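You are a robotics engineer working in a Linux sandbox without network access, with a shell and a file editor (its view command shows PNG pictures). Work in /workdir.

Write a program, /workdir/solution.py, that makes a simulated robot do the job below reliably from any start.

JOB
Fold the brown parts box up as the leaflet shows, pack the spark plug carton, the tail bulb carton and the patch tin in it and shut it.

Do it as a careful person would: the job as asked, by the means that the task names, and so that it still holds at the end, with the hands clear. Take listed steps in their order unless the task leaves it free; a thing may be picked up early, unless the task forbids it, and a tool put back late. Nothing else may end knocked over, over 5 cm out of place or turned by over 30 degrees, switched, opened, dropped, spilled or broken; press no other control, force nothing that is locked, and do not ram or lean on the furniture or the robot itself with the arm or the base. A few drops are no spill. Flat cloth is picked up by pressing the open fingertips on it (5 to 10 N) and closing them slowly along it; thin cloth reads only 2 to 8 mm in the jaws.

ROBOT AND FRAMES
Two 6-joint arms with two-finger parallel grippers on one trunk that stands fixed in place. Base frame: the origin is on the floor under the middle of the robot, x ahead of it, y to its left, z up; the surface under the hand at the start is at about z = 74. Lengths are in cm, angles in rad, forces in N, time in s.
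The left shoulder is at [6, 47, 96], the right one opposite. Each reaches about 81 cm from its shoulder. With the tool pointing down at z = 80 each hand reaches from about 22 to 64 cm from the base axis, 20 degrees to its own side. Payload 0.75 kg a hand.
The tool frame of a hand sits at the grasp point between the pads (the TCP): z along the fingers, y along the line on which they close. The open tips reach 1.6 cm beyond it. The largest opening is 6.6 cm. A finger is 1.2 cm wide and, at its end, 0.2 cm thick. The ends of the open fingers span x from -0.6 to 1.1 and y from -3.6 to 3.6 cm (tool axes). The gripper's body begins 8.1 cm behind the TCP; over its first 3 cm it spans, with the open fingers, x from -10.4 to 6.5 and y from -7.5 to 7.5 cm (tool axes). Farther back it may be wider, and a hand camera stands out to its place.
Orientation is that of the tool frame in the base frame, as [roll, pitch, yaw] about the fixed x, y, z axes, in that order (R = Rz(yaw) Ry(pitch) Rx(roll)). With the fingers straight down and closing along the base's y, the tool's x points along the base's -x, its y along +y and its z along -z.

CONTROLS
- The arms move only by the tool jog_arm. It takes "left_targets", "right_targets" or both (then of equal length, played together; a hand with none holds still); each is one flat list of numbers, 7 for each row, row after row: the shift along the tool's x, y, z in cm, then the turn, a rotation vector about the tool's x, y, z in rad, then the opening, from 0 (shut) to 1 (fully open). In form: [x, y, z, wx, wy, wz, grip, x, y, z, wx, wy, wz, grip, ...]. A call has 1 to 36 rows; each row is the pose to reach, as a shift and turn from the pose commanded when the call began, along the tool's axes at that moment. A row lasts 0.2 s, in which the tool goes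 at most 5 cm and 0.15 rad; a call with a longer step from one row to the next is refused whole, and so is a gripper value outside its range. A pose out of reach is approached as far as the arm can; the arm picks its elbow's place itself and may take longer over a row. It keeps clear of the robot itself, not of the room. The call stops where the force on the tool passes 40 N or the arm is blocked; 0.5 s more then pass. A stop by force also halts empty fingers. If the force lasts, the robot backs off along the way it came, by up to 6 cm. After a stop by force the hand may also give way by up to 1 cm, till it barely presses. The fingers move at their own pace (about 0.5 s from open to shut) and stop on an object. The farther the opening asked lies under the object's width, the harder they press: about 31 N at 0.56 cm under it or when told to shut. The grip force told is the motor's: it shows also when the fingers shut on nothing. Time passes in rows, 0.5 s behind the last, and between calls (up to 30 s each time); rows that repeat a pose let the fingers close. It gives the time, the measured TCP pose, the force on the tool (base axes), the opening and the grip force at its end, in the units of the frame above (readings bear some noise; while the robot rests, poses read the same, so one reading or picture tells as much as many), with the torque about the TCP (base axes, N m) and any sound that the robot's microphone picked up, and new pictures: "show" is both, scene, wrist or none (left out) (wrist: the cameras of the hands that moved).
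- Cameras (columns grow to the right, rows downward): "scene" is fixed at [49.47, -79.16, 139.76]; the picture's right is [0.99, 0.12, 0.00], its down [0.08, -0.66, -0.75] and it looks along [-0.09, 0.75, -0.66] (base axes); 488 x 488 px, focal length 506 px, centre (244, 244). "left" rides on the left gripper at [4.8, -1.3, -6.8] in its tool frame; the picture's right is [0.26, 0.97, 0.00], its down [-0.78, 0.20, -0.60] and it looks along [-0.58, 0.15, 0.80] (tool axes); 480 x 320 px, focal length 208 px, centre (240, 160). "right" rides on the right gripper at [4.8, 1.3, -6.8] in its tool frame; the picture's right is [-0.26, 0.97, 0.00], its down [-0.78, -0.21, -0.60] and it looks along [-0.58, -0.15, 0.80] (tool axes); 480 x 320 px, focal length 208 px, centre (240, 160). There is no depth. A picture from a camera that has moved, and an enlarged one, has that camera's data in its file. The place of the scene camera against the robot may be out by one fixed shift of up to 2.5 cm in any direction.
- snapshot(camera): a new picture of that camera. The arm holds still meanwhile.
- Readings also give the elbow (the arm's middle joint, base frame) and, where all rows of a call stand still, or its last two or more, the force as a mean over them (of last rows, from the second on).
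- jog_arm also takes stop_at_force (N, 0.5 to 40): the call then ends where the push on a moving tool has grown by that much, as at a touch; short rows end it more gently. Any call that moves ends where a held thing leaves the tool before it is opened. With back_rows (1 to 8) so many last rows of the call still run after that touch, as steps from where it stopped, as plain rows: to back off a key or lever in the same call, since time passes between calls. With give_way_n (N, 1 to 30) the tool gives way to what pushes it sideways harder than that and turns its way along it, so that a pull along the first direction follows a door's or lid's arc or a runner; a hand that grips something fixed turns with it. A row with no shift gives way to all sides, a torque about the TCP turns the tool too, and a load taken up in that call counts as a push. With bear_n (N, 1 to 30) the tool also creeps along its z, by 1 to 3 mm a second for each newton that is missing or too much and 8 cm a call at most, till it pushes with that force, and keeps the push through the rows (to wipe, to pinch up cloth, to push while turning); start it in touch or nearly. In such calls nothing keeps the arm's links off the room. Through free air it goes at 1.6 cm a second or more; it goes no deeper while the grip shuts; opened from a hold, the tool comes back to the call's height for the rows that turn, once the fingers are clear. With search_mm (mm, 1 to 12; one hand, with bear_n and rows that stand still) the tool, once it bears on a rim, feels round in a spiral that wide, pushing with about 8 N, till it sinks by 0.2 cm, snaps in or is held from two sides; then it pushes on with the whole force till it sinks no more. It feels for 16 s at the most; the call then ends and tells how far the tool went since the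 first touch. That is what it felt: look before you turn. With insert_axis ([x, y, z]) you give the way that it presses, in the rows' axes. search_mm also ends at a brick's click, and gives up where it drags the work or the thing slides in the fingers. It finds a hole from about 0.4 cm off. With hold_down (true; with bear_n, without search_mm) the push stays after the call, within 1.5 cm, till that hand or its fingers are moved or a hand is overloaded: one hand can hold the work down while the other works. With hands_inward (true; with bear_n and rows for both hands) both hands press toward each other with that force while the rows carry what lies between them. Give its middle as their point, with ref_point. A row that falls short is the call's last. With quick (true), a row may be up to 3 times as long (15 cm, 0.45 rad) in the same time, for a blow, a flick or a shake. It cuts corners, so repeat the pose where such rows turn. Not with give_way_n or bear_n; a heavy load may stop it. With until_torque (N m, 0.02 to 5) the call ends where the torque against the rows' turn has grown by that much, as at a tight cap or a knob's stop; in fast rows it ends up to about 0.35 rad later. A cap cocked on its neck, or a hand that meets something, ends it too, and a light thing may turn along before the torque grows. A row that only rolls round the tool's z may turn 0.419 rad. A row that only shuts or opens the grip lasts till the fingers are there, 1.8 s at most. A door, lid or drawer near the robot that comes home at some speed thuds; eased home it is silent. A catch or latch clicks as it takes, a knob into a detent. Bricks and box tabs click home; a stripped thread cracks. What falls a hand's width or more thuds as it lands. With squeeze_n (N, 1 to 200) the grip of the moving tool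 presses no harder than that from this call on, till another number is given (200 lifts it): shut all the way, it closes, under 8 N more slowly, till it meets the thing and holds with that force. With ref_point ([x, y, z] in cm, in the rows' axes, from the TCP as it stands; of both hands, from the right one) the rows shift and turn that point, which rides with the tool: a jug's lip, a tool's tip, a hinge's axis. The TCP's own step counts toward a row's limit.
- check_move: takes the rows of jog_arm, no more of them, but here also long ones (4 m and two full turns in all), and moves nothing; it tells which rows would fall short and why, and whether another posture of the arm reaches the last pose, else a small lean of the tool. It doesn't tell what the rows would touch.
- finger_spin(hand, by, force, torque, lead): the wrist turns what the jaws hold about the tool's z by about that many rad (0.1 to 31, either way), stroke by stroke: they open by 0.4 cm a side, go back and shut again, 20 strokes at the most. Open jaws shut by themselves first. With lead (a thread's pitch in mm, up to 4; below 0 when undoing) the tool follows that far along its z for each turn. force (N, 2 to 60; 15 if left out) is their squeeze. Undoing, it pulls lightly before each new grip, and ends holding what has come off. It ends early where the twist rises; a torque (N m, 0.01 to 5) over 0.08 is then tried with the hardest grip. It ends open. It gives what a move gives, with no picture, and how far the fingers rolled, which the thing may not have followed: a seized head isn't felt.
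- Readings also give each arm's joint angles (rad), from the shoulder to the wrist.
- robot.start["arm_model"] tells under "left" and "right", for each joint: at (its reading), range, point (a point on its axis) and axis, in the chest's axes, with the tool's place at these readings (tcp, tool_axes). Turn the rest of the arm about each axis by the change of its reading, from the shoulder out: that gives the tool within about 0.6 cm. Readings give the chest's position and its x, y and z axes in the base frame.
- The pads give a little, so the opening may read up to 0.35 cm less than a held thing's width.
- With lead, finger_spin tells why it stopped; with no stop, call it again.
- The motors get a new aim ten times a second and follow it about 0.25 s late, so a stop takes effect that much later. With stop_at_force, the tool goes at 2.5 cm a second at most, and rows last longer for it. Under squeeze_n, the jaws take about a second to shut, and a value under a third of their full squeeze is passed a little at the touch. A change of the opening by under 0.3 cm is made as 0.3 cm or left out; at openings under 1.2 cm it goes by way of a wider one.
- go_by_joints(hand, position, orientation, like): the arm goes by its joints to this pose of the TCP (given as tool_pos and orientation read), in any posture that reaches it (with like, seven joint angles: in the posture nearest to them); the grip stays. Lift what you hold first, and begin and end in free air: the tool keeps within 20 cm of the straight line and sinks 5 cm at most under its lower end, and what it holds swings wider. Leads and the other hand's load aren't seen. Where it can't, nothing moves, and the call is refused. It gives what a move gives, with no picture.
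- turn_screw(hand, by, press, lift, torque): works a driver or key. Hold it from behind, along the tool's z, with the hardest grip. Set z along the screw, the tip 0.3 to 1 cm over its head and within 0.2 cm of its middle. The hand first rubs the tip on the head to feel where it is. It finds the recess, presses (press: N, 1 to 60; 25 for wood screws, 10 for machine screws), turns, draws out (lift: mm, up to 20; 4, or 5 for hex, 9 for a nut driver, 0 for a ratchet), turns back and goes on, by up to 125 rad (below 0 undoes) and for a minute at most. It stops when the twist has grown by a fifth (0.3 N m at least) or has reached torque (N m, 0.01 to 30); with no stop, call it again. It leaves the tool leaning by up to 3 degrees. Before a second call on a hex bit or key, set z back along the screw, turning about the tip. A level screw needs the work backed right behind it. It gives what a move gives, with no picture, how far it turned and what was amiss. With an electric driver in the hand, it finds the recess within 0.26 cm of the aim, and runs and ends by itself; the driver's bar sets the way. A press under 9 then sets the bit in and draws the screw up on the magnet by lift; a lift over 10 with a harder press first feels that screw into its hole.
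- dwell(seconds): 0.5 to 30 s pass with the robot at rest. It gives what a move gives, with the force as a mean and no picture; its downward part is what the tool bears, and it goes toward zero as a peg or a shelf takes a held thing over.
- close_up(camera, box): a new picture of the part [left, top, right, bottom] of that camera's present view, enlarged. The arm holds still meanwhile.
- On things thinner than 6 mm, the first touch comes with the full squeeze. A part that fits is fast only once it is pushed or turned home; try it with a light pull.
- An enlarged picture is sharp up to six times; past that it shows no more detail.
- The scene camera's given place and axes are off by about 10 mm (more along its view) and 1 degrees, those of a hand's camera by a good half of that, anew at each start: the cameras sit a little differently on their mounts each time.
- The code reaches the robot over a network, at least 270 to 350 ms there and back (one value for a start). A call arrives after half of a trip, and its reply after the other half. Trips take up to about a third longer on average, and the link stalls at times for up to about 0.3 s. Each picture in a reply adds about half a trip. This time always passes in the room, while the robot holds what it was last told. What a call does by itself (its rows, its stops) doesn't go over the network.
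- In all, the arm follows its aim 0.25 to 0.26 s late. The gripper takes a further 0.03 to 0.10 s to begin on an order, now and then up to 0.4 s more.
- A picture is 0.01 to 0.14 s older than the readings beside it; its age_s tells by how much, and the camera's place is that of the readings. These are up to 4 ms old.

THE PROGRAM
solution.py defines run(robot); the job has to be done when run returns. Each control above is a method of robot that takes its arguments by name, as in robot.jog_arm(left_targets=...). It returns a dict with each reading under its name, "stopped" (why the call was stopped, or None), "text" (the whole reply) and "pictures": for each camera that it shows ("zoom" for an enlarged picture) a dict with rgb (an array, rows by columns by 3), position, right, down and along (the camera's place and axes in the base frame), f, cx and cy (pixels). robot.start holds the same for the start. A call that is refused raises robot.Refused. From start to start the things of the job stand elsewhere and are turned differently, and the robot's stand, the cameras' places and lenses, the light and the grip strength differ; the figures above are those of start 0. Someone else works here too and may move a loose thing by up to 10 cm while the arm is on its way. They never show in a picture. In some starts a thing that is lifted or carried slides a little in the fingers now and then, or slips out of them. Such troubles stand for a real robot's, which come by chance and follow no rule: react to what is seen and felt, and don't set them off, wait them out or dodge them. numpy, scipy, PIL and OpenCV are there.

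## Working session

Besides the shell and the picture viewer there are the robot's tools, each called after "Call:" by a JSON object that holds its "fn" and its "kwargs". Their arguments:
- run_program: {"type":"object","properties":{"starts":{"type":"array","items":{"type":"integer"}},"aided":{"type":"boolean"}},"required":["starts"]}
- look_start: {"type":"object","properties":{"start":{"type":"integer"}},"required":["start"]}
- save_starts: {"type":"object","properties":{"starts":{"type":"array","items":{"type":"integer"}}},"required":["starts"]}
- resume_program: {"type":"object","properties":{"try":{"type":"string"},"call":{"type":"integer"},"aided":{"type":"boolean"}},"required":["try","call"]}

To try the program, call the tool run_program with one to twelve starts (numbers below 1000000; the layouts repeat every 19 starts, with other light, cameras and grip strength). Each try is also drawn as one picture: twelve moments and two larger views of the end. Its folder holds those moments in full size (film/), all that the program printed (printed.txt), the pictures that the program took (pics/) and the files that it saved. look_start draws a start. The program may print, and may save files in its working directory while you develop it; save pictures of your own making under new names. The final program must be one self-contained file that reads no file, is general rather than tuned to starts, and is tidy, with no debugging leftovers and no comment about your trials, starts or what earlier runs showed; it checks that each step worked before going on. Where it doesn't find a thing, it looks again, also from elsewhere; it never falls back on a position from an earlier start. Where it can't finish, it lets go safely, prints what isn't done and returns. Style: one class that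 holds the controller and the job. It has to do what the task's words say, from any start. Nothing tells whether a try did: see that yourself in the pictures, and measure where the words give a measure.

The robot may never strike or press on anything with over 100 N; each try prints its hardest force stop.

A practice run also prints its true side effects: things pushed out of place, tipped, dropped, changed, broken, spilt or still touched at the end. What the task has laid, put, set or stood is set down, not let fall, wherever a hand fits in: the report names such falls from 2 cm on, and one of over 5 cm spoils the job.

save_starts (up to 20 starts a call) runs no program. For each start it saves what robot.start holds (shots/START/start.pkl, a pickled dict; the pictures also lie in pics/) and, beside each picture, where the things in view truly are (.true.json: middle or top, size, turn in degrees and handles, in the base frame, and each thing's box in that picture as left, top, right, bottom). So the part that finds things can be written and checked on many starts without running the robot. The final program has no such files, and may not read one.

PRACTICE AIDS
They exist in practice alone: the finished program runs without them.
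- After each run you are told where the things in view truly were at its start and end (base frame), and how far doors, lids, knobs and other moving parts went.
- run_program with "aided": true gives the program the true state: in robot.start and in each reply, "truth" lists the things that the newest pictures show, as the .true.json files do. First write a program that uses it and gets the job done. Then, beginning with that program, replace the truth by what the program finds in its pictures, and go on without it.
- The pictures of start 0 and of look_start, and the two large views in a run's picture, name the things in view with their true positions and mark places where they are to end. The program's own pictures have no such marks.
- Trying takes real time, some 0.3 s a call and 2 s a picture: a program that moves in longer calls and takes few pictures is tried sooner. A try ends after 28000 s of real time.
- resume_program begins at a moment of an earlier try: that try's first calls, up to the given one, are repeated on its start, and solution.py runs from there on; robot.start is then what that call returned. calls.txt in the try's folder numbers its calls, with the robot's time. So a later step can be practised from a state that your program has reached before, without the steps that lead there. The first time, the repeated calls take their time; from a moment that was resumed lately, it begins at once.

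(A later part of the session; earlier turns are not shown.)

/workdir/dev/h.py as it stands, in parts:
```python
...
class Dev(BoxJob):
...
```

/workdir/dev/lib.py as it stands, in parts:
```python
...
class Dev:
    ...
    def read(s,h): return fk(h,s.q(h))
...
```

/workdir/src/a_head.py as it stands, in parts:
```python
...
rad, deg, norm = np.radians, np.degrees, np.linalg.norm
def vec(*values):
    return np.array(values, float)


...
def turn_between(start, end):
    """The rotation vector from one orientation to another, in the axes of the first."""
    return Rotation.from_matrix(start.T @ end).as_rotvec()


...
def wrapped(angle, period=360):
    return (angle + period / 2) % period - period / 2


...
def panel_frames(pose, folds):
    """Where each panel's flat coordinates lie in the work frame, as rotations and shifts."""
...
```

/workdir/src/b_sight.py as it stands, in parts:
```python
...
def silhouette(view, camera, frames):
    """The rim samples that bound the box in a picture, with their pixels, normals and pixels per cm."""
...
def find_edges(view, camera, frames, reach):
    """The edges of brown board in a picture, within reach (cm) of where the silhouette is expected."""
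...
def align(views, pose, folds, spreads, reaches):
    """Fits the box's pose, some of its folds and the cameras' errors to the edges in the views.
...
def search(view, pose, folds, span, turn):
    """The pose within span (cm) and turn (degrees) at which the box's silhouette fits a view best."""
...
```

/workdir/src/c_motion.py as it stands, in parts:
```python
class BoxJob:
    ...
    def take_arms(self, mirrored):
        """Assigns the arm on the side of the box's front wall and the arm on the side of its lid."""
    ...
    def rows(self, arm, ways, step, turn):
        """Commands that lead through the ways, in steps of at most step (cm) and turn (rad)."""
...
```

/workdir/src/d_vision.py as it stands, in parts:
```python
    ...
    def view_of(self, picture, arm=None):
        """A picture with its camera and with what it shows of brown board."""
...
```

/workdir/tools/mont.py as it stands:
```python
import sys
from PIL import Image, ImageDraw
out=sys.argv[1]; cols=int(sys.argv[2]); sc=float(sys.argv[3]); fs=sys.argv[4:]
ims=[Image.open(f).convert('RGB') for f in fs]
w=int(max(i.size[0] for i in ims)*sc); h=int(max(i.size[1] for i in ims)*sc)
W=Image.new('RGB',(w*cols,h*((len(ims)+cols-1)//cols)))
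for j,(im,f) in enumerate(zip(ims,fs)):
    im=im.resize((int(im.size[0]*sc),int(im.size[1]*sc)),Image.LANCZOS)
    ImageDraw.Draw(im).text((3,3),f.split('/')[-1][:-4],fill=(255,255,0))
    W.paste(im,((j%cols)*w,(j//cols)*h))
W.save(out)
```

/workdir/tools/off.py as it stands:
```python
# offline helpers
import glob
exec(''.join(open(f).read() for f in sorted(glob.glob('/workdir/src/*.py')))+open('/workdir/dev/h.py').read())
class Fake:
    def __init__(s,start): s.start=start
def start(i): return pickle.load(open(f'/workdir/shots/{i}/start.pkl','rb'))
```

Call:
{"fn": "run_program", "kwargs": {"starts": [11,2,0], "aided": true}}

```text
start 11: the program ran to its end; ended at 70 s after 31 calls; force stops 0; side effects: none; picture: runs/071_start11/film.png
truly, at the start (base frame, cm): brown parts box middle [44.5, 6.3, 74.1], turned 180.0 degrees; spark plug carton middle [37.9, 43.3, 75.2], turned -113.0 degrees; brown parts box inside top [44.5, 6.1, 74.3], turned 180.0 degrees; tail bulb carton middle [64.9, 19.1, 75.3], turned 61.0 degrees; patch tin middle [54.6, -40.4, 75.0], turned -101.0 degrees; brown parts box right lid wing middle [33.2, -13.9, 74.1], turned to 0.0 degrees (shut 90.0, open 0.0); brown parts box right back ear middle [32.2, -3.8, 74.1], turned to 0.0 degrees (shut 90.0, open 0.0); brown parts box lid middle [44.3, -13.6, 74.1], turned to 0.0 degrees (shut 90.0, open 0.0); brown parts box right front ear middle [32.3, 16.6, 74.1], turned to -0.0 degrees (shut 90.0, open 0.0); brown parts box back wall middle [44.4, -3.9, 74.1], turned to -0.0 degrees (shut 90.0, open 0.0); brown parts box inner wall middle [44.6, 22.3, 74.1], turned to -0.0 degrees (shut 90.0, open 0.0); brown parts box lid flap middle [44.3, -22.9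, 74.1], turned to 0.0 degrees (shut 90.0, open 0.0); brown parts box wall top middle [44.6, 19.4, 74.1], turned to -0.0 degrees (shut 90.0, open 0.0); brown parts box front wall middle [44.5, 16.5, 74.1], turned to -0.0 degrees (shut 90.0, open 0.0); brown parts box right side middle [32.3, 6.4, 74.1], turned to 0.0 degrees (shut 90.0, open 0.0); brown parts box left lid wing middle [55.5, -14.0, 74.1], turned to 0.0 degrees (shut 90.0, open 0.0)
truly, at the end (base frame, cm): brown parts box middle [44.5, 6.3, 74.1], turned 180.0 degrees; spark plug carton middle [37.9, 43.3, 75.2], turned -113.0 degrees; brown parts box inside top [44.5, 6.1, 74.3], turned 180.0 degrees; tail bulb carton middle [64.9, 19.1, 75.3], turned 61.0 degrees; patch tin middle [54.6, -40.4, 75.0], turned -101.0 degrees; brown parts box lid flap middle [44.3, -22.9, 74.1], turned to 0.0 degrees (shut 90.0, open 0.0); brown parts box inner wall middle [44.6, 22.3, 74.1], turned to -0.0 degrees (shut 90.0, open 0.0); brown parts box right front ear middle [32.3, 16.6, 74.1], turned to -0.0 degrees (shut 90.0, open 0.0); brown parts box wall top middle [44.6, 19.4, 74.1], turned to -0.0 degrees (shut 90.0, open 0.0); brown parts box right lid wing middle [33.2, -13.9, 74.1], turned to 0.0 degrees (shut 90.0, open 0.0); brown parts box front wall middle [44.5, 16.5, 74.1], turned to -0.0 degrees (shut 90.0, open 0.0); brown parts box lid middle [44.3, -13.6, 74.1], turned to 0.0 degrees (shut 90.0, open 0.0)
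truly, parts that move: brown parts box right lid wing turns from 90 (shut) to 0 (open) degrees: 0 at the start, 0 to 0 on the way, 0 at the end; brown parts box right back ear turns from 90 (shut) to 0 (open) degrees: 0 at the start, 0 to 0 on the way, 0 at the end; brown parts box lid turns from 90 (shut) to 0 (open) degrees: 0 at the start, 0 to 0 on the way, 0 at the end; brown parts box right front ear turns from 90 (shut) to 0 (open) degrees: -0 at the start, -0 to -0 on the way, -0 at the end; brown parts box back wall turns from 90 (shut) to 0 (open) degrees: -0 at the start, -0 to -0 on the way, -0 at the end; brown parts box inner wall turns from 90 (shut) to 0 (open) degrees: -0 at the start, -0 to -0 on the way, -0 at the end; brown parts box lid flap turns from 90 (shut) to 0 (open) degrees: 0 at the start, 0 to 0 on the way, 0 at the end; brown parts box wall top turns from 90 (shut) to 0 (open) degrees: -0 at the start, -0 to -0 on the way, -0 at the end
left [-0.75  0.14  1.8  -0.    0.77 -0.  ] [-0.15  0.02 -0.22]
left [-0.69  0.65  1.2   0.24  1.17 -1.12] [-0.1  -0.04 -0.16]
left [-0.8   0.81  1.05  0.28  1.74 -1.15] [-0.15  0.05 -0.15]
left [-0.78  0.63  1.23 -0.23  1.14  1.03] [-0.09  0.06 -0.2 ]
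left [-0.69  0.87  0.93 -0.32  1.77  1.07] [ 0.02  0.17 -0.06]
left [-0.74  0.59  1.43  0.    1.04 -0.09] [ 0.02  0.24 -0.1 ]
right [0.81 0.25 1.66 0.   0.81 0.  ] [ 0.09  0.08 -0.32]
right [ 0.74  0.79  0.94 -0.23  1.28  1.08] [ 0.09  0.09 -0.35]
right [ 0.85  0.87  0.94 -0.28  1.78  1.14] [ 0.01 -0.05 -0.35]
right [ 0.85  0.61  1.51 -0.36  0.39  0.51] [-0.13 -0.02 -0.44]
right [ 0.84  0.77  0.98  0.22  1.24 -1.  ] [-0.03  0.15 -0.14]
right [ 0.75  0.84  0.98  0.32  1.75 -1.07] [0.06 0.07 0.  ]
right [ 0.81  0.7   1.23 -0.01  1.13  0.09] [-0.09 -0.07 -0.2 ]
70.0

start 2: the program ran to its end; ended at 70 s after 31 calls; force stops 0; side effects: none; picture: runs/071_start2/film.png
truly, at the start (base frame, cm): brown parts box middle [46.4, 1.6, 74.1], turned 13.0 degrees; spark plug carton middle [28.2, 33.7, 75.2], turned 90.0 degrees; brown parts box inside top [46.3, 1.7, 74.3], turned 13.0 degrees; tail bulb carton middle [45.5, 43.5, 75.3], turned -152.0 degrees; patch tin middle [27.2, -21.5, 75.0], turned 177.0 degrees; brown parts box lid flap middle [39.8, 30.0, 74.1], turned to 0.0 degrees (shut 90.0, open 0.0); brown parts box left side middle [34.5, -1.2, 74.1], turned to 0.0 degrees (shut 90.0, open 0.0); brown parts box left back ear middle [32.2, 8.7, 74.1], turned to 0.0 degrees (shut 90.0, open 0.0); brown parts box left front ear middle [36.8, -11.2, 74.1], turned to -0.0 degrees (shut 90.0, open 0.0); brown parts box lid middle [41.9, 21.0, 74.1], turned to 0.0 degrees (shut 90.0, open 0.0); brown parts box left lid wing middle [30.9, 18.7, 74.1], turned to 0.0 degrees (shut 90.0, open 0.0); brown parts box right lid wing middle [52.7, 23.8, 74.1], turned to 0.0 degrees (shut 90.0, open 0.0); brown parts box back wall middle [44.1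, 11.5, 74.1], turned to -0.0 degrees (shut 90.0, open 0.0); brown parts box front wall middle [48.7, -8.4, 74.1], turned to -0.0 degrees (shut 90.0, open 0.0); brown parts box wall top middle [49.4, -11.2, 74.1], turned to -0.0 degrees (shut 90.0, open 0.0); brown parts box inner wall middle [50.0, -14.0, 74.1], turned to -0.0 degrees (shut 90.0, open 0.0)
truly, at the end (base frame, cm): brown parts box middle [46.4, 1.6, 74.1], turned 13.0 degrees; spark plug carton middle [28.2, 33.7, 75.2], turned 90.0 degrees; brown parts box inside top [46.3, 1.7, 74.3], turned 13.0 degrees; tail bulb carton middle [45.5, 43.5, 75.3], turned -152.0 degrees; patch tin middle [27.2, -21.5, 75.0], turned 177.0 degrees; brown parts box lid flap middle [39.8, 30.0, 74.1], turned to 0.0 degrees (shut 90.0, open 0.0); brown parts box left lid wing middle [30.9, 18.7, 74.1], turned to 0.0 degrees (shut 90.0, open 0.0); brown parts box lid middle [41.9, 21.0, 74.1], turned to 0.0 degrees (shut 90.0, open 0.0); brown parts box right lid wing middle [52.7, 23.8, 74.1], turned to 0.0 degrees (shut 90.0, open 0.0); brown parts box left front ear middle [36.8, -11.2, 74.1], turned to -0.0 degrees (shut 90.0, open 0.0); brown parts box left back ear middle [32.2, 8.7, 74.1], turned to 0.0 degrees (shut 90.0, open 0.0); brown parts box back wall middle [44.1, 11.5, 74.1], turned to -0.0 degrees (shut 90.0, open 0.0)
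truly, parts that move: brown parts box lid flap turns from 90 (shut) to 0 (open) degrees: 0 at the start, 0 to 0 on the way, 0 at the end; brown parts box left side turns from 90 (shut) to 0 (open) degrees: 0 at the start, 0 to 0 on the way, 0 at the end; brown parts box left back ear turns from 90 (shut) to 0 (open) degrees: 0 at the start, 0 to 0 on the way, 0 at the end; brown parts box left front ear turns from 90 (shut) to 0 (open) degrees: -0 at the start, -0 to -0 on the way, -0 at the end; brown parts box lid turns from 90 (shut) to 0 (open) degrees: 0 at the start, 0 to 0 on the way, 0 at the end; brown parts box left lid wing turns from 90 (shut) to 0 (open) degrees: 0 at the start, 0 to 0 on the way, 0 at the end; brown parts box right lid wing turns from 90 (shut) to 0 (open) degrees: 0 at the start, 0 to 0 on the way, 0 at the end; brown parts box back wall turns from 90 (shut) to 0 (open) degrees: -0 at the start, -0 to -0 on the way, -0 at the end
right [-0.81  0.24  1.66  0.    0.81 -0.  ] [-0.13  0.15 -0.15]
right [-0.75  0.79  0.95  0.24  1.28 -1.09] [-0.05  0.19 -0.22]
right [-0.86  0.87  0.93  0.29  1.78 -1.14] [-0.16 -0.02 -0.17]
right [-0.86  0.61  1.5   0.37  0.4  -0.52] [-0.17  0.06 -0.17]
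right [-0.84  0.77  0.98 -0.22  1.24  0.99] [-0.03  0.12 -0.01]
right [-0.75  0.85  0.98 -0.32  1.75  1.08] [ 0.05  0.23 -0.27]
right [-0.81  0.7   1.21  0.01  1.14 -0.09] [-0.02  0.15  0.05]
left [ 0.72  0.05  1.91 -0.01  0.73  0.01] [ 0.1  -0.01  0.08]
left [ 0.67  0.54  1.38 -0.26  1.09  1.15] [-0.04  0.07  0.25]
left [ 0.77  0.85  0.94 -0.28  1.78  1.15] [-0.04  0.17  0.23]
left [ 0.74  0.53  1.39  0.23  1.07 -1.04] [ 0.03 -0.    0.17]
left [ 0.66  0.83  0.99  0.31  1.73 -1.07] [0.15 0.05 0.11]
left [ 0.72  0.5   1.57 -0.01  0.97  0.1 ] [0.03 0.1  0.16]
69.8

start 0: the program ran to its end; ended at 68 s after 31 calls; force stops 0; side effects: none; picture: runs/071_start0/film.png
truly, at the start (base frame, cm): brown parts box middle [41.0, 0.4, 74.1], turned 140.0 degrees; spark plug carton middle [34.9, 30.4, 75.2], turned -156.0 degrees; brown parts box inside top [40.9, 0.3, 74.3], turned 140.0 degrees; tail bulb carton middle [50.9, 29.5, 75.3], turned -24.0 degrees; patch tin middle [48.5, -41.1, 75.0], turned -18.0 degrees; brown parts box back wall middle [34.4, -7.4, 74.1], turned to -0.0 degrees (shut 90.0, open 0.0); brown parts box lid middle [28.2, -14.9, 74.1], turned to -0.0 degrees (shut 90.0, open 0.0); brown parts box left back ear middle [43.9, -15.2, 74.1], turned to 0.0 degrees (shut 90.0, open 0.0); brown parts box left lid wing middle [36.6, -22.2, 74.1], turned to 0.0 degrees (shut 90.0, open 0.0); brown parts box right lid wing middle [19.5, -8.0, 74.1], turned to 0.0 degrees (shut 90.0, open 0.0); brown parts box right back ear middle [25.1, 0.4, 74.1], turned to 0.0 degrees (shut 90.0, open 0.0); brown parts box lid flap middle [22.3, -22.0, 74.1], turned to 0.0 degrees (shut 90.0, open 0.0); brown parts box right front ear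 middle [38.1, 16.1, 74.1], turned to -0.0 degrees (shut 90.0, open 0.0); brown parts box left side middle [50.4, -7.4, 74.1], turned to 0.0 degrees (shut 90.0, open 0.0); brown parts box right side middle [31.6, 8.3, 74.1], turned to 0.0 degrees (shut 90.0, open 0.0); brown parts box wall top middle [49.4, 10.5, 74.1], turned to -0.0 degrees (shut 90.0, open 0.0)
truly, at the end (base frame, cm): brown parts box middle [41.0, 0.4, 74.1], turned 140.0 degrees; spark plug carton middle [34.9, 30.4, 75.2], turned -156.0 degrees; brown parts box inside top [40.9, 0.3, 74.3], turned 140.0 degrees; tail bulb carton middle [50.9, 29.5, 75.3], turned -24.0 degrees; patch tin middle [48.5, -41.1, 75.0], turned -18.0 degrees; brown parts box lid flap middle [22.3, -22.0, 74.1], turned to 0.0 degrees (shut 90.0, open 0.0); brown parts box left lid wing middle [36.6, -22.2, 74.1], turned to 0.0 degrees (shut 90.0, open 0.0); brown parts box right front ear middle [38.1, 16.1, 74.1], turned to -0.0 degrees (shut 90.0, open 0.0); brown parts box lid middle [28.2, -14.9, 74.1], turned to -0.0 degrees (shut 90.0, open 0.0); brown parts box left back ear middle [43.9, -15.2, 74.1], turned to 0.0 degrees (shut 90.0, open 0.0); brown parts box right side middle [31.6, 8.3, 74.1], turned to 0.0 degrees (shut 90.0, open 0.0)
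truly, parts that move: brown parts box back wall turns from 90 (shut) to 0 (open) degrees: -0 at the start, -0 to -0 on the way, -0 at the end; brown parts box lid turns from 90 (shut) to 0 (open) degrees: -0 at the start, -0 to -0 on the way, -0 at the end; brown parts box left back ear turns from 90 (shut) to 0 (open) degrees: 0 at the start, 0 to 0 on the way, 0 at the end; brown parts box left lid wing turns from 90 (shut) to 0 (open) degrees: 0 at the start, 0 to 0 on the way, 0 at the end; brown parts box right lid wing turns from 90 (shut) to 0 (open) degrees: 0 at the start, 0 to 0 on the way, 0 at the end; brown parts box right back ear turns from 90 (shut) to 0 (open) degrees: 0 at the start, 0 to 0 on the way, 0 at the end; brown parts box lid flap turns from 90 (shut) to 0 (open) degrees: 0 at the start, 0 to 0 on the way, 0 at the end; brown parts box right front ear turns from 90 (shut) to 0 (open) degrees: -0 at the start, -0 to -0 on the way, -0 at the end
left [-0.84  0.26  1.65 -0.    0.81  0.01] [ 0.05  0.02 -0.4 ]
left [-0.78  0.8   0.94  0.23  1.29 -1.09] [-0.1   0.05 -0.43]
left [-0.89  0.87  0.93  0.28  1.78 -1.13] [-0.09  0.03 -0.25]
left [-0.89  0.62  1.49  0.35  0.41 -0.5 ] [-0.04 -0.04 -0.08]
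left [-0.88  0.78  0.96 -0.22  1.26  1.  ] [-0.14 -0.07 -0.29]
left [-0.79  0.85  0.97 -0.32  1.76  1.07] [-0.27  0.07 -0.26]
left [-0.84  0.7   1.21  0.01  1.14 -0.09] [-0.17  0.05 -0.12]
right [ 0.96 -0.05  2.05 -0.    0.71  0.01] [-0.05  0.25 -0.37]
right [ 0.91  0.43  1.58 -0.26  1.02  1.18] [-0.18 -0.03 -0.36]
right [ 1.    0.79  1.09 -0.28  1.72  1.17] [-0.01 -0.08 -0.19]
right [ 0.97  0.42  1.59  0.25  1.   -1.09] [-0.03 -0.03 -0.21]
right [ 0.89  0.84  0.98  0.32  1.75 -1.07] [-0.   -0.19 -0.19]
right [ 0.95  0.4   1.76 -0.01  0.9   0.1 ] [ 0.01 -0.12 -0.15]
68.1
```

```bash
cd /workdir; ls runs/071_start11 runs/071_start11/pics | tr '\n' ' '; python3 tools/mont.py pics/a.png 4 0.7 $(ls runs/071_start11/pics/*.png | tail -n +4)
```

```text
runs/071_start11: cal.pkl calls.txt film film.png pics printed.txt solution.py  runs/071_start11/pics: 000_left.json 000_left.png 000_right.json 000_right.png 000_scene.json 000_scene.png 002_scene.json 002_scene.png 003_zoom.json 003_zoom.png 005_left.json 005_left.png 008_left.json 008_left.png 011_left.json 011_left.png 014_left.json 014_left.png 016_left.json 016_left.png 019_left.json 019_left.png 023_right.json 023_right.png 026_right.json 026_right.png 028_right.json 028_right.png 031_right.json 031_right.png 033_right.json 033_right.png 036_right.json 036_right.png 038_right.json 038_right.png 
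```

View /workdir/pics/a.png

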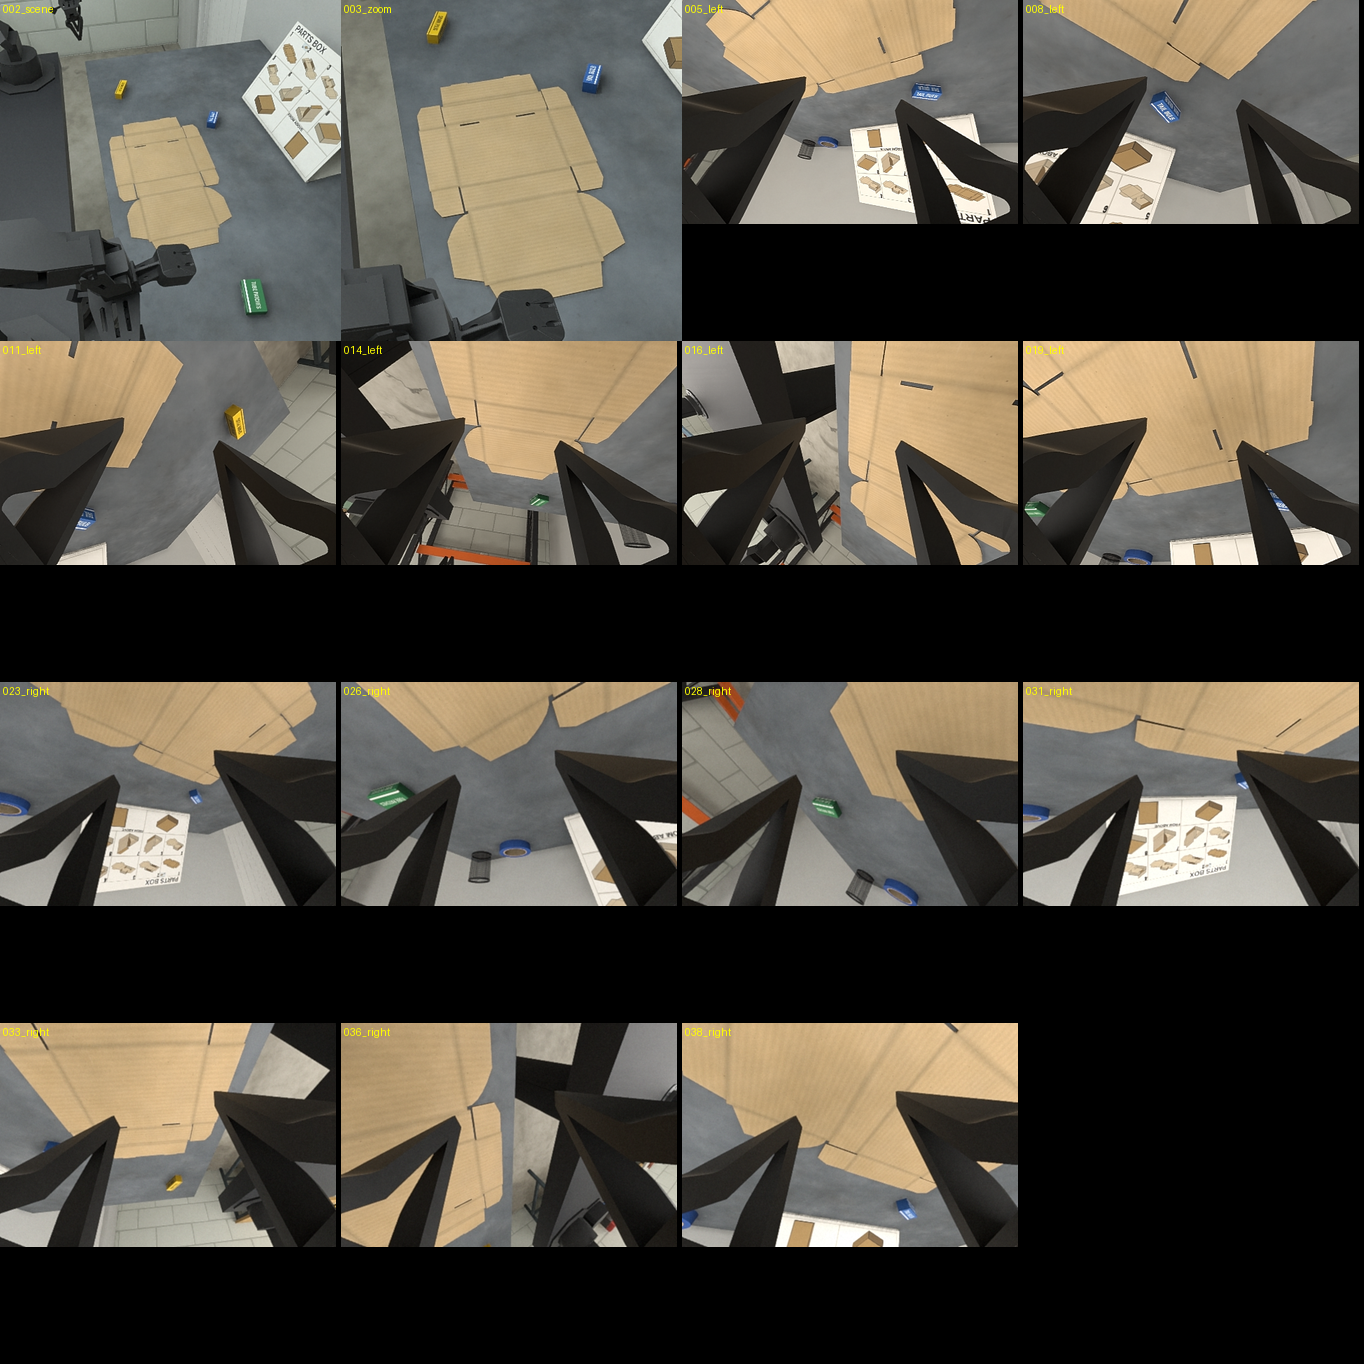

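```bash
cd /workdir; cat > tools/c1.py <<'E'
exec(open('/workdir/tools/off.py').read())
def load(run):
    D,truth,mirror,pose=pickle.load(open(f'/workdir/runs/{run}/cal.pkl','rb'))
    st=dict(D[0][2]); st['pictures']={'scene':D[0][0]}
    d=Dev(Fake(st)); d.truth=truth
    return d,D,mirror,pose
def views_of(d,D):
    out=[]
    for pic,side,rep in D:
        d.reply=rep; out.append(d.view_of(pic,None if side is None else d.arms[0 if side>0 else 1]))
    return out
def draw(view,camera=None,pose=None,folds=None,reach=.3,scale=1):
    im=view.balanced.copy(); im[view.hidden>0]=im[view.hidden>0]//2+np.array([0,0,90],'u1'); 
    e=cv2.morphologyEx(view.brown.astype('u1'),cv2.MORPH_GRADIENT,np.ones((2,2),'u1'))>0; im[e]=(255,255,255)
    im=cv2.resize(im,None,fx=scale,fy=scale)
    if pose is not None:
        fr=panel_frames(pose,folds); s=silhouette(view,camera,fr)
        for p in s.pixels: cv2.circle(im,tuple(int(round(v)) for v in (p+.5)*scale-.5),1,(255,0,0),-1)
        for p in find_edges(view,camera,fr,reach).pixels: cv2.circle(im,tuple(int(round(v)) for v in (p+.5)*scale-.5),1,(0,255,0),-1)
    return im
def mont(ims,cols,out='/workdir/pics/a.png',scale=1):
    h=max(i.shape[0] for i in ims); w=max(i.shape[1] for i in ims); rows=[]
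    for r in range(0,len(ims),cols):
        hh=max(i.shape[0] for i in ims[r:r+cols]); W=np.zeros((hh,w*cols,3),'u1')
        for j,i in enumerate(ims[r:r+cols]): W[:i.shape[0],j*w:j*w+i.shape[1]]=i
        rows.append(W)
    cv2.imwrite(out,cv2.resize(np.vstack(rows),None,fx=scale,fy=scale,interpolation=cv2.INTER_AREA)[...,::-1])
if __name__=='__main__':
  for run in sys.argv[1:]:
    d,D,mirror,tp=load(run); t=time.time()
    v=d.view_of(D[0][0]); pose=search(v,d.pose,d.folds,21,180); print('search',pose,time.time()-t)
    if abs(wrapped(pose[2]))<90: d.take_arms(True); pose=vec(pose[0],-pose[1],180-pose[2])
    V=views_of(d,D); ims=[]
    loose=vec(2,2,2,.1,.1,.1)
    f=align([V[1]],pose,d.folds,(vec(2,2,5),{},[vec(1,1,1,.017,.017,.017)]),(1.5,.8,.4,.2)); print('scene',f.pose,tp,f.share,f.matched,time.time()-t); d.pose=f.pose
    ims.append(draw(V[1],f.cameras[0],f.pose,d.folds))
    for v in V[2:]:
        t=time.time(); p=search(v,d.pose,d.folds,6,9); t1=time.time()-t
        f=align([v],p,d.folds,(vec(1,1,1)*1e-3,{},[loose]),(2,1.2,.7,.4,.2,.2))
        print(p-d.pose,f.cameras[0][0]-v.camera[0],deg(v.camera[1]@turn_between(v.camera[1],f.cameras[0][1])),'%.2f'%f.share,f.matched,np.sqrt(np.diag(np.linalg.inv(f.information)))[3:]*[1,1,1,57,57,57],'%.2f %.2f'%(t1,time.time()-t))
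        ims.append(draw(v,f.cameras[0],f.pose,d.folds))
    mont(ims,3)
E
python3 tools/c1.py 071_start0 071_start2 071_start11
```

```text
search [ 41.5   2.  141. ] 1.6086547374725342
scene [ 41.15   2.77 140.04] [ 41.    0.4 140. ] 0.05825242718446602 12 2.1945888996124268
[ 0.5  1.  -6. ] [2.32 2.74 0.09] [-2.9   2.53 -3.06] 1.00 110 [0.41 0.47 0.38 0.75 0.45 0.54] 0.04 0.21
[ 0.5 -0.5 -3. ] [ 1.39  2.36 -0.86] [-4.9   1.46 -2.64] 1.00 60 [0.59 0.59 0.21 1.15 1.45 0.81] 0.03 0.16
[ 2.  -0.5  1.5] [ 1.39  1.77 -1.4 ] [-1.64  1.06  1.63] 0.97 39 [0.68 0.88 0.72 2.96 1.82 1.39] 0.03 0.16
[ 0.   0.  -7.5] [ 1.2   0.7  -0.06] [-1.3   1.62 -1.81] 0.98 63 [0.52 1.06 0.33 1.5  1.01 2.09] 0.03 0.16
[ 3.   1.5 -6. ] [ 2.94  2.88 -0.2 ] [-2.94  2.31 -3.09] 0.67 72 [0.77 0.61 0.38 1.04 1.22 0.91] 0.05 0.21
[ 3.5  3.  -1.5] [ 3.4   4.62 -0.35] [-3.78  2.3   0.34] 0.73 93 [0.27 0.15 0.3  0.43 0.34 0.32] 0.05 0.21
[ 1.   0.  -7.5] [1.09 0.26 0.42] [-0.53  2.32 -1.28] 0.72 51 [1.   1.33 0.51 1.91 0.79 1.96] 0.04 0.20
[ 0.  -2.  -4.5] [-0.24  1.84 -0.3 ] [-2.03 -0.7  -1.2 ] 0.97 105 [0.26 0.25 0.11 0.38 0.4  0.23] 0.06 0.25
[ 0.5 -1.5 -4.5] [ 0.87  0.45 -0.01] [-0.65  1.51 -0.92] 0.88 53 [0.72 1.03 0.8  2.92 1.78 1.18] 0.04 0.19
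[ 1.5 -2.5 -6. ] [ 1.42  0.01 -0.01] [-0.38  1.9  -2.76] 0.98 49 [0.9  0.57 0.65 1.86 1.55 1.46] 0.03 0.18
[-0.5 -3.  -3. ] [-0.87  0.61 -0.4 ] [-0.84 -1.47  0.21] 0.91 51 [0.59 0.53 0.72 1.61 0.91 0.89] 0.04 0.20
[ 0.  -3.5 -4.5] [-0.3   0.33 -0.23] [-0.39  0.28 -0.25] 0.77 40 [0.98 1.05 1.55 2.84 2.73 2.02] 0.04 0.17
[ 2.  -1.5 -4.5] [ 1.97  2.01 -0.44] [-1.5   0.15 -0.8 ] 0.87 104 [0.11 0.13 0.06 0.23 0.21 0.15] 0.06 0.26
search [ 44.5  14.5 190.5] 1.227247714996338
scene [ 44.23  13.9  190.44] [ 46.4  -1.6 167. ] 0.08097165991902834 20 1.8565263748168945
[-4.  -1.  10.5] [ 0.98 -1.68 -0.2 ] [1.35 0.   3.26] 0.65 53 [0.92 0.77 0.77 1.12 0.96 1.01] 0.05 0.23
[-1.   0.5  3. ] [-0.89  0.26  0.13] [-0.32 -1.77 -1.45] 0.70 37 [1.04 1.06 0.8  1.99 2.71 1.49] 0.02 0.14
[  4.5  -0.5 -12. ] [ 0.    0.13 -0.07] [ 0.4  -1.53 -4.53] 0.86 19 [1.25 1.54 1.88 4.07 3.88 1.66] 0.02 0.14
[-3.5 -3.  12. ] [-0.02 -1.02  1.94] [-0.59  3.14  2.33] 0.56 47 [0.57 0.75 0.59 0.96 1.31 1.06] 0.03 0.18
[-2.5 -1.   7.5] [-1.33 -0.76 -0.6 ] [ 1.18 -2.94 -0.55] 0.60 64 [0.39 0.39 0.22 0.41 0.58 0.45] 0.06 0.24
[-3.  -0.5  3. ] [0.19 1.08 0.76] [-3.31 -0.22  1.42] 0.52 60 [0.36 0.33 0.79 0.91 1.18 0.36] 0.05 0.22
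[-3.5  0.   6. ] [-1.17 -0.52  0.65] [ 1.11  0.37 -0.79] 0.57 43 [1.04 1.06 1.18 1.57 2.38 1.55] 0.05 0.21
[ 0.  -0.5  1.5] [-1.55 -0.27 -1.62] [ 0.38 -3.76  0.03] 0.44 48 [0.57 0.95 0.46 1.05 0.7  0.93] 0.05 0.22
[-1.5  0.   0. ] [-0.69 -0.35 -1.21] [ 2.28 -2.33  0.31] 0.63 44 [0.7  0.87 0.28 1.45 1.36 1.09] 0.03 0.17
[-1.5 -0.5  0. ] [-0.04  0.27 -0.37] [ 0.45 -0.37 -0.1 ] 0.73 33 [1.5  0.93 0.69 1.8  2.25 2.42] 0.03 0.17
[ 1.   1.5 -4.5] [-0.05  1.06 -0.95] [-2.44  0.39  0.97] 0.64 55 [0.49 0.75 0.2  0.75 0.85 0.49] 0.05 0.21
[ 1.  2. -6.] [-0.09  0.65 -0.51] [-1.01 -0.38 -0.7 ] 0.62 56 [1.04 0.74 1.16 1.65 0.91 1.33] 0.04 0.21
[-0.5 -0.5  1.5] [ 0.11 -0.35 -0.63] [ 0.39 -0.71  1.51] 0.62 44 [0.51 1.11 1.02 1.01 2.19 1.43] 0.05 0.20
search [ 44.5   6.5 180. ] 1.4124078750610352
scene [ 44.75   6.37 179.35] [ 44.5   6.3 180. ] 0.503448275862069 146 1.9933810234069824
[2. 2. 0.] [2.01 2.98 0.46] [-2.09  2.74 -0.8 ] 1.00 131 [0.26 0.23 0.18 0.29 0.32 0.26] 0.06 0.25
[1.  0.5 0. ] [0.89 0.76 1.  ] [-2.18  3.26 -0.86] 1.00 66 [0.76 0.82 0.28 1.49 1.58 1.24] 0.03 0.16
[3.5 1.5 7.5] [ 0.97  0.78 -0.64] [-0.83  0.53  3.79] 1.00 39 [1.14 1.16 0.93 3.41 2.41 1.83] 0.03 0.17
[1. 4. 3.] [1.15 4.56 0.59] [-2.69  3.05  1.39] 0.96 95 [0.3  0.22 0.11 0.24 0.48 0.24] 0.05 0.22
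[2. 7. 3.] [ 0.18  5.71 -1.69] [-6.49  2.47  3.  ] 0.99 90 [0.78 0.61 1.1  1.19 0.68 0.88] 0.04 0.19
[1.  0.5 0. ] [1.08 1.34 0.88] [-2.72  3.29 -0.55] 1.00 72 [0.33 0.67 0.66 0.79 1.35 0.9 ] 0.05 0.23
[ 1.5  1.5 -3. ] [1.13 1.47 0.18] [-1.23  1.72 -2.08] 0.93 111 [0.27 0.33 0.21 0.43 0.31 0.33] 0.05 0.24
[ 1.   1.5 -3. ] [1.09 0.92 0.37] [-1.53  2.94 -2.27] 1.00 78 [0.42 0.51 0.2  1.1  0.86 0.73] 0.03 0.15
[ 2.5  1.  -4.5] [ 0.62  0.59 -0.16] [-1.06  0.53 -1.49] 1.00 42 [1.13 0.88 0.73 2.07 2.27 1.9 ] 0.03 0.15
[ 0.   2.  -1.5] [ 0.86  0.9  -0.32] [-1.53  0.72 -0.94] 0.94 66 [0.53 0.49 0.58 0.9  0.89 1.08] 0.04 0.18
[ 0.5  0.5 -1.5] [0.62 0.21 0.3 ] [-0.29  1.52  0.03] 0.98 82 [0.37 0.48 0.11 0.46 0.64 0.3 ] 0.05 0.22
[ 1.  -2.5 -1.5] [ 1.11 -2.9   0.6 ] [ 1.29  2.13 -0.26] 1.00 93 [0.32 0.21 0.68 0.9  0.69 0.42] 0.04 0.19
[ 1.  1. -3.] [0.67 0.69 0.16] [-0.77  1.34 -1.55] 0.97 70 [0.44 0.29 0.5  0.34 1.48 0.51] 0.05 0.22
```

View /workdir/pics/a.png

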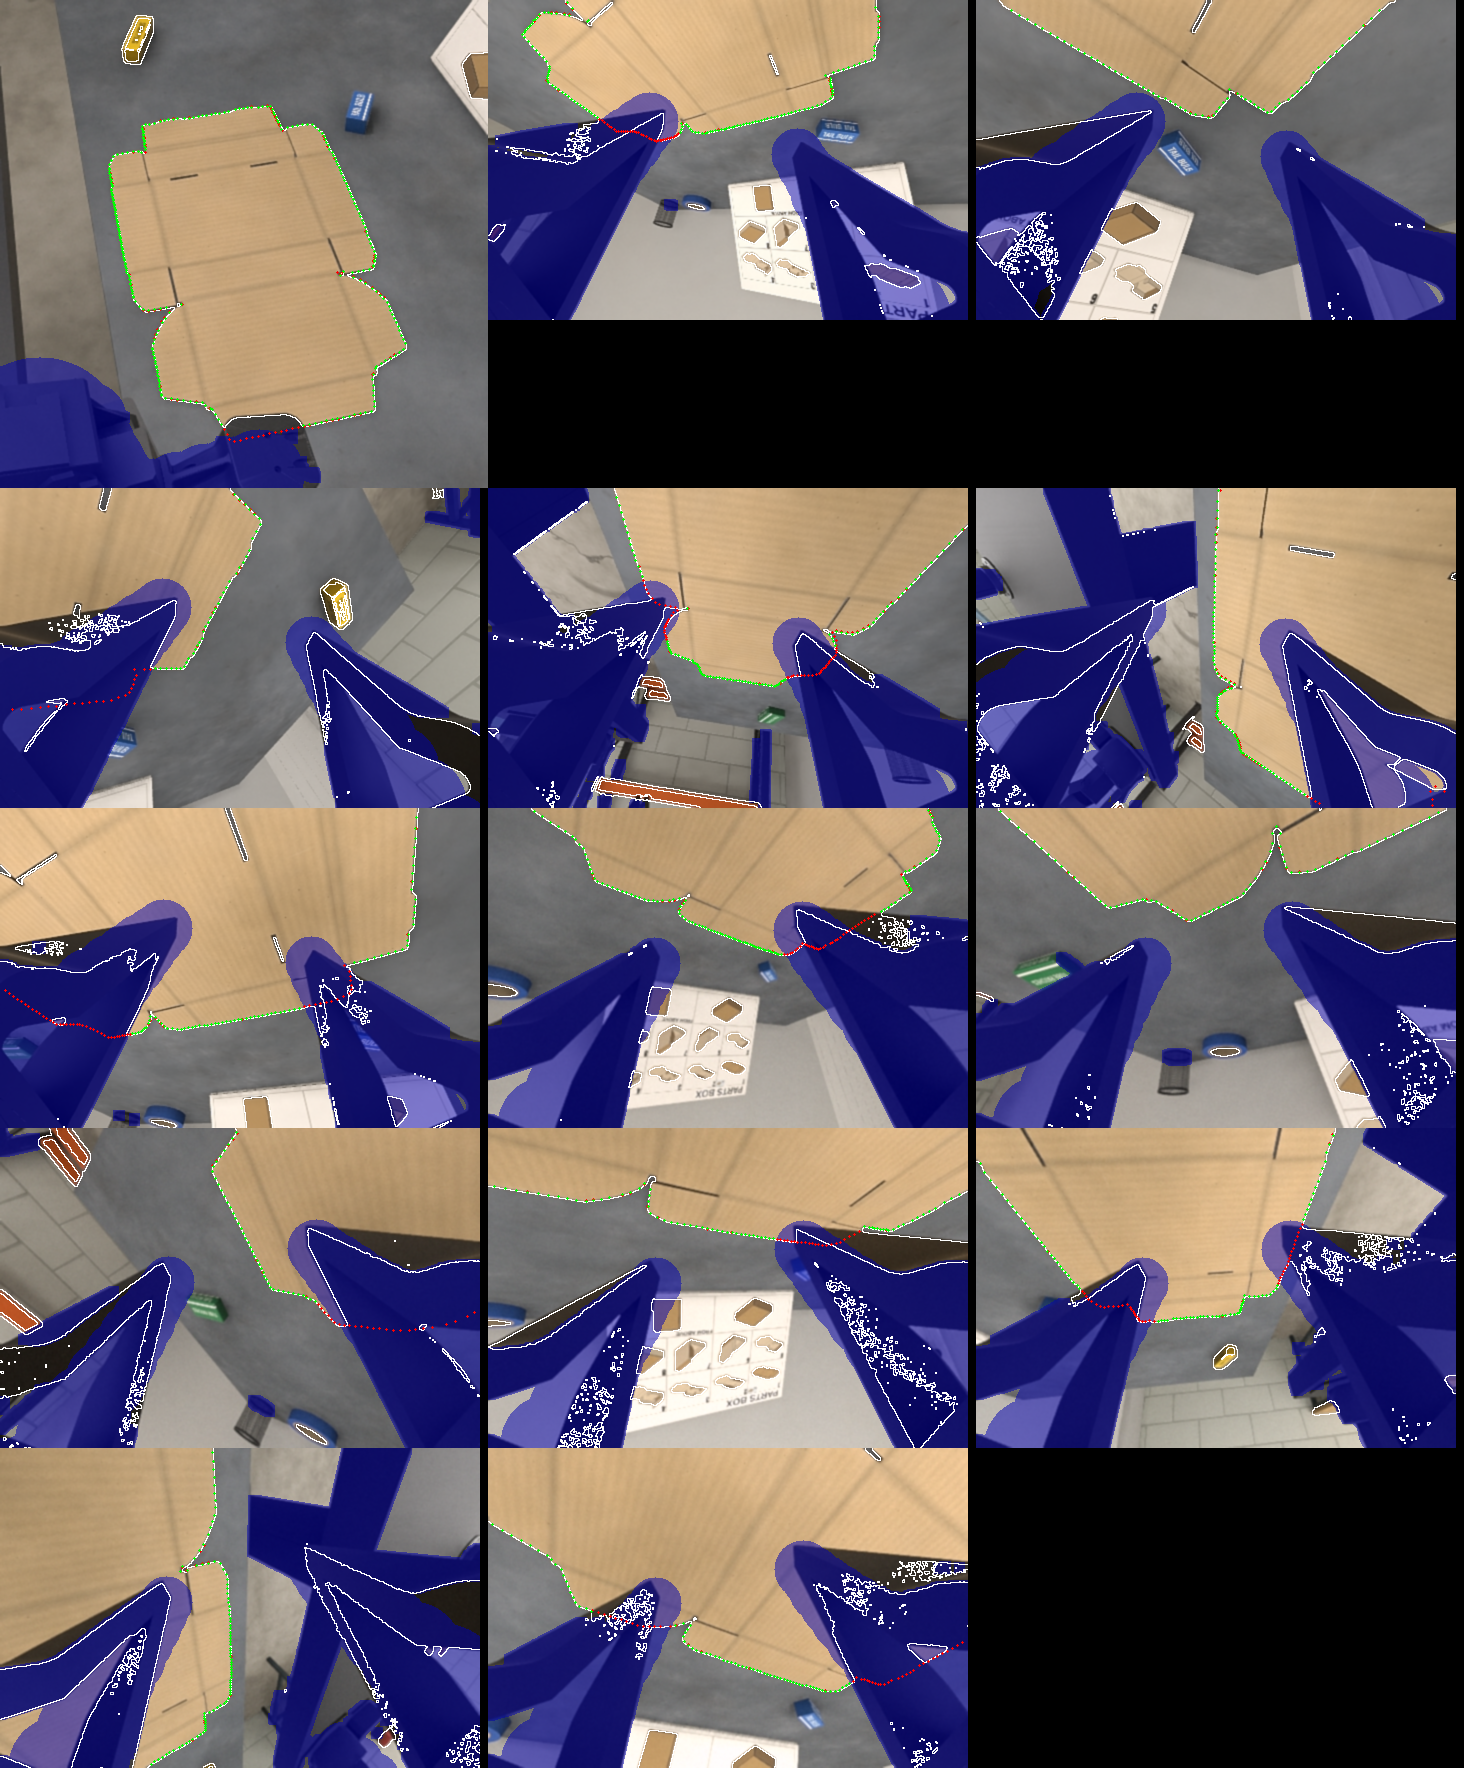

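```bash
cd /workdir; cat > /tmp/t.py <<'E'
__name__='x'
exec(open('/workdir/tools/c1.py').read())
ims=[]
for run in ('071_start0','071_start2'):
    d,D,m,tp=load(run); V=views_of(d,D[:2]); 
    if m[1]<0: tp=vec(tp[0],-tp[1],180-tp[2])
    ims+=[D[0][0]['rgb'],draw(V[0],V[0].camera,tp,d.folds),draw(V[1],V[1].camera,tp,d.folds)]; print(V[1].contrast)
mont(ims,3,scale=.8)
E
python3 /tmp/t.py
```

```text
70.97873
74.24544
```

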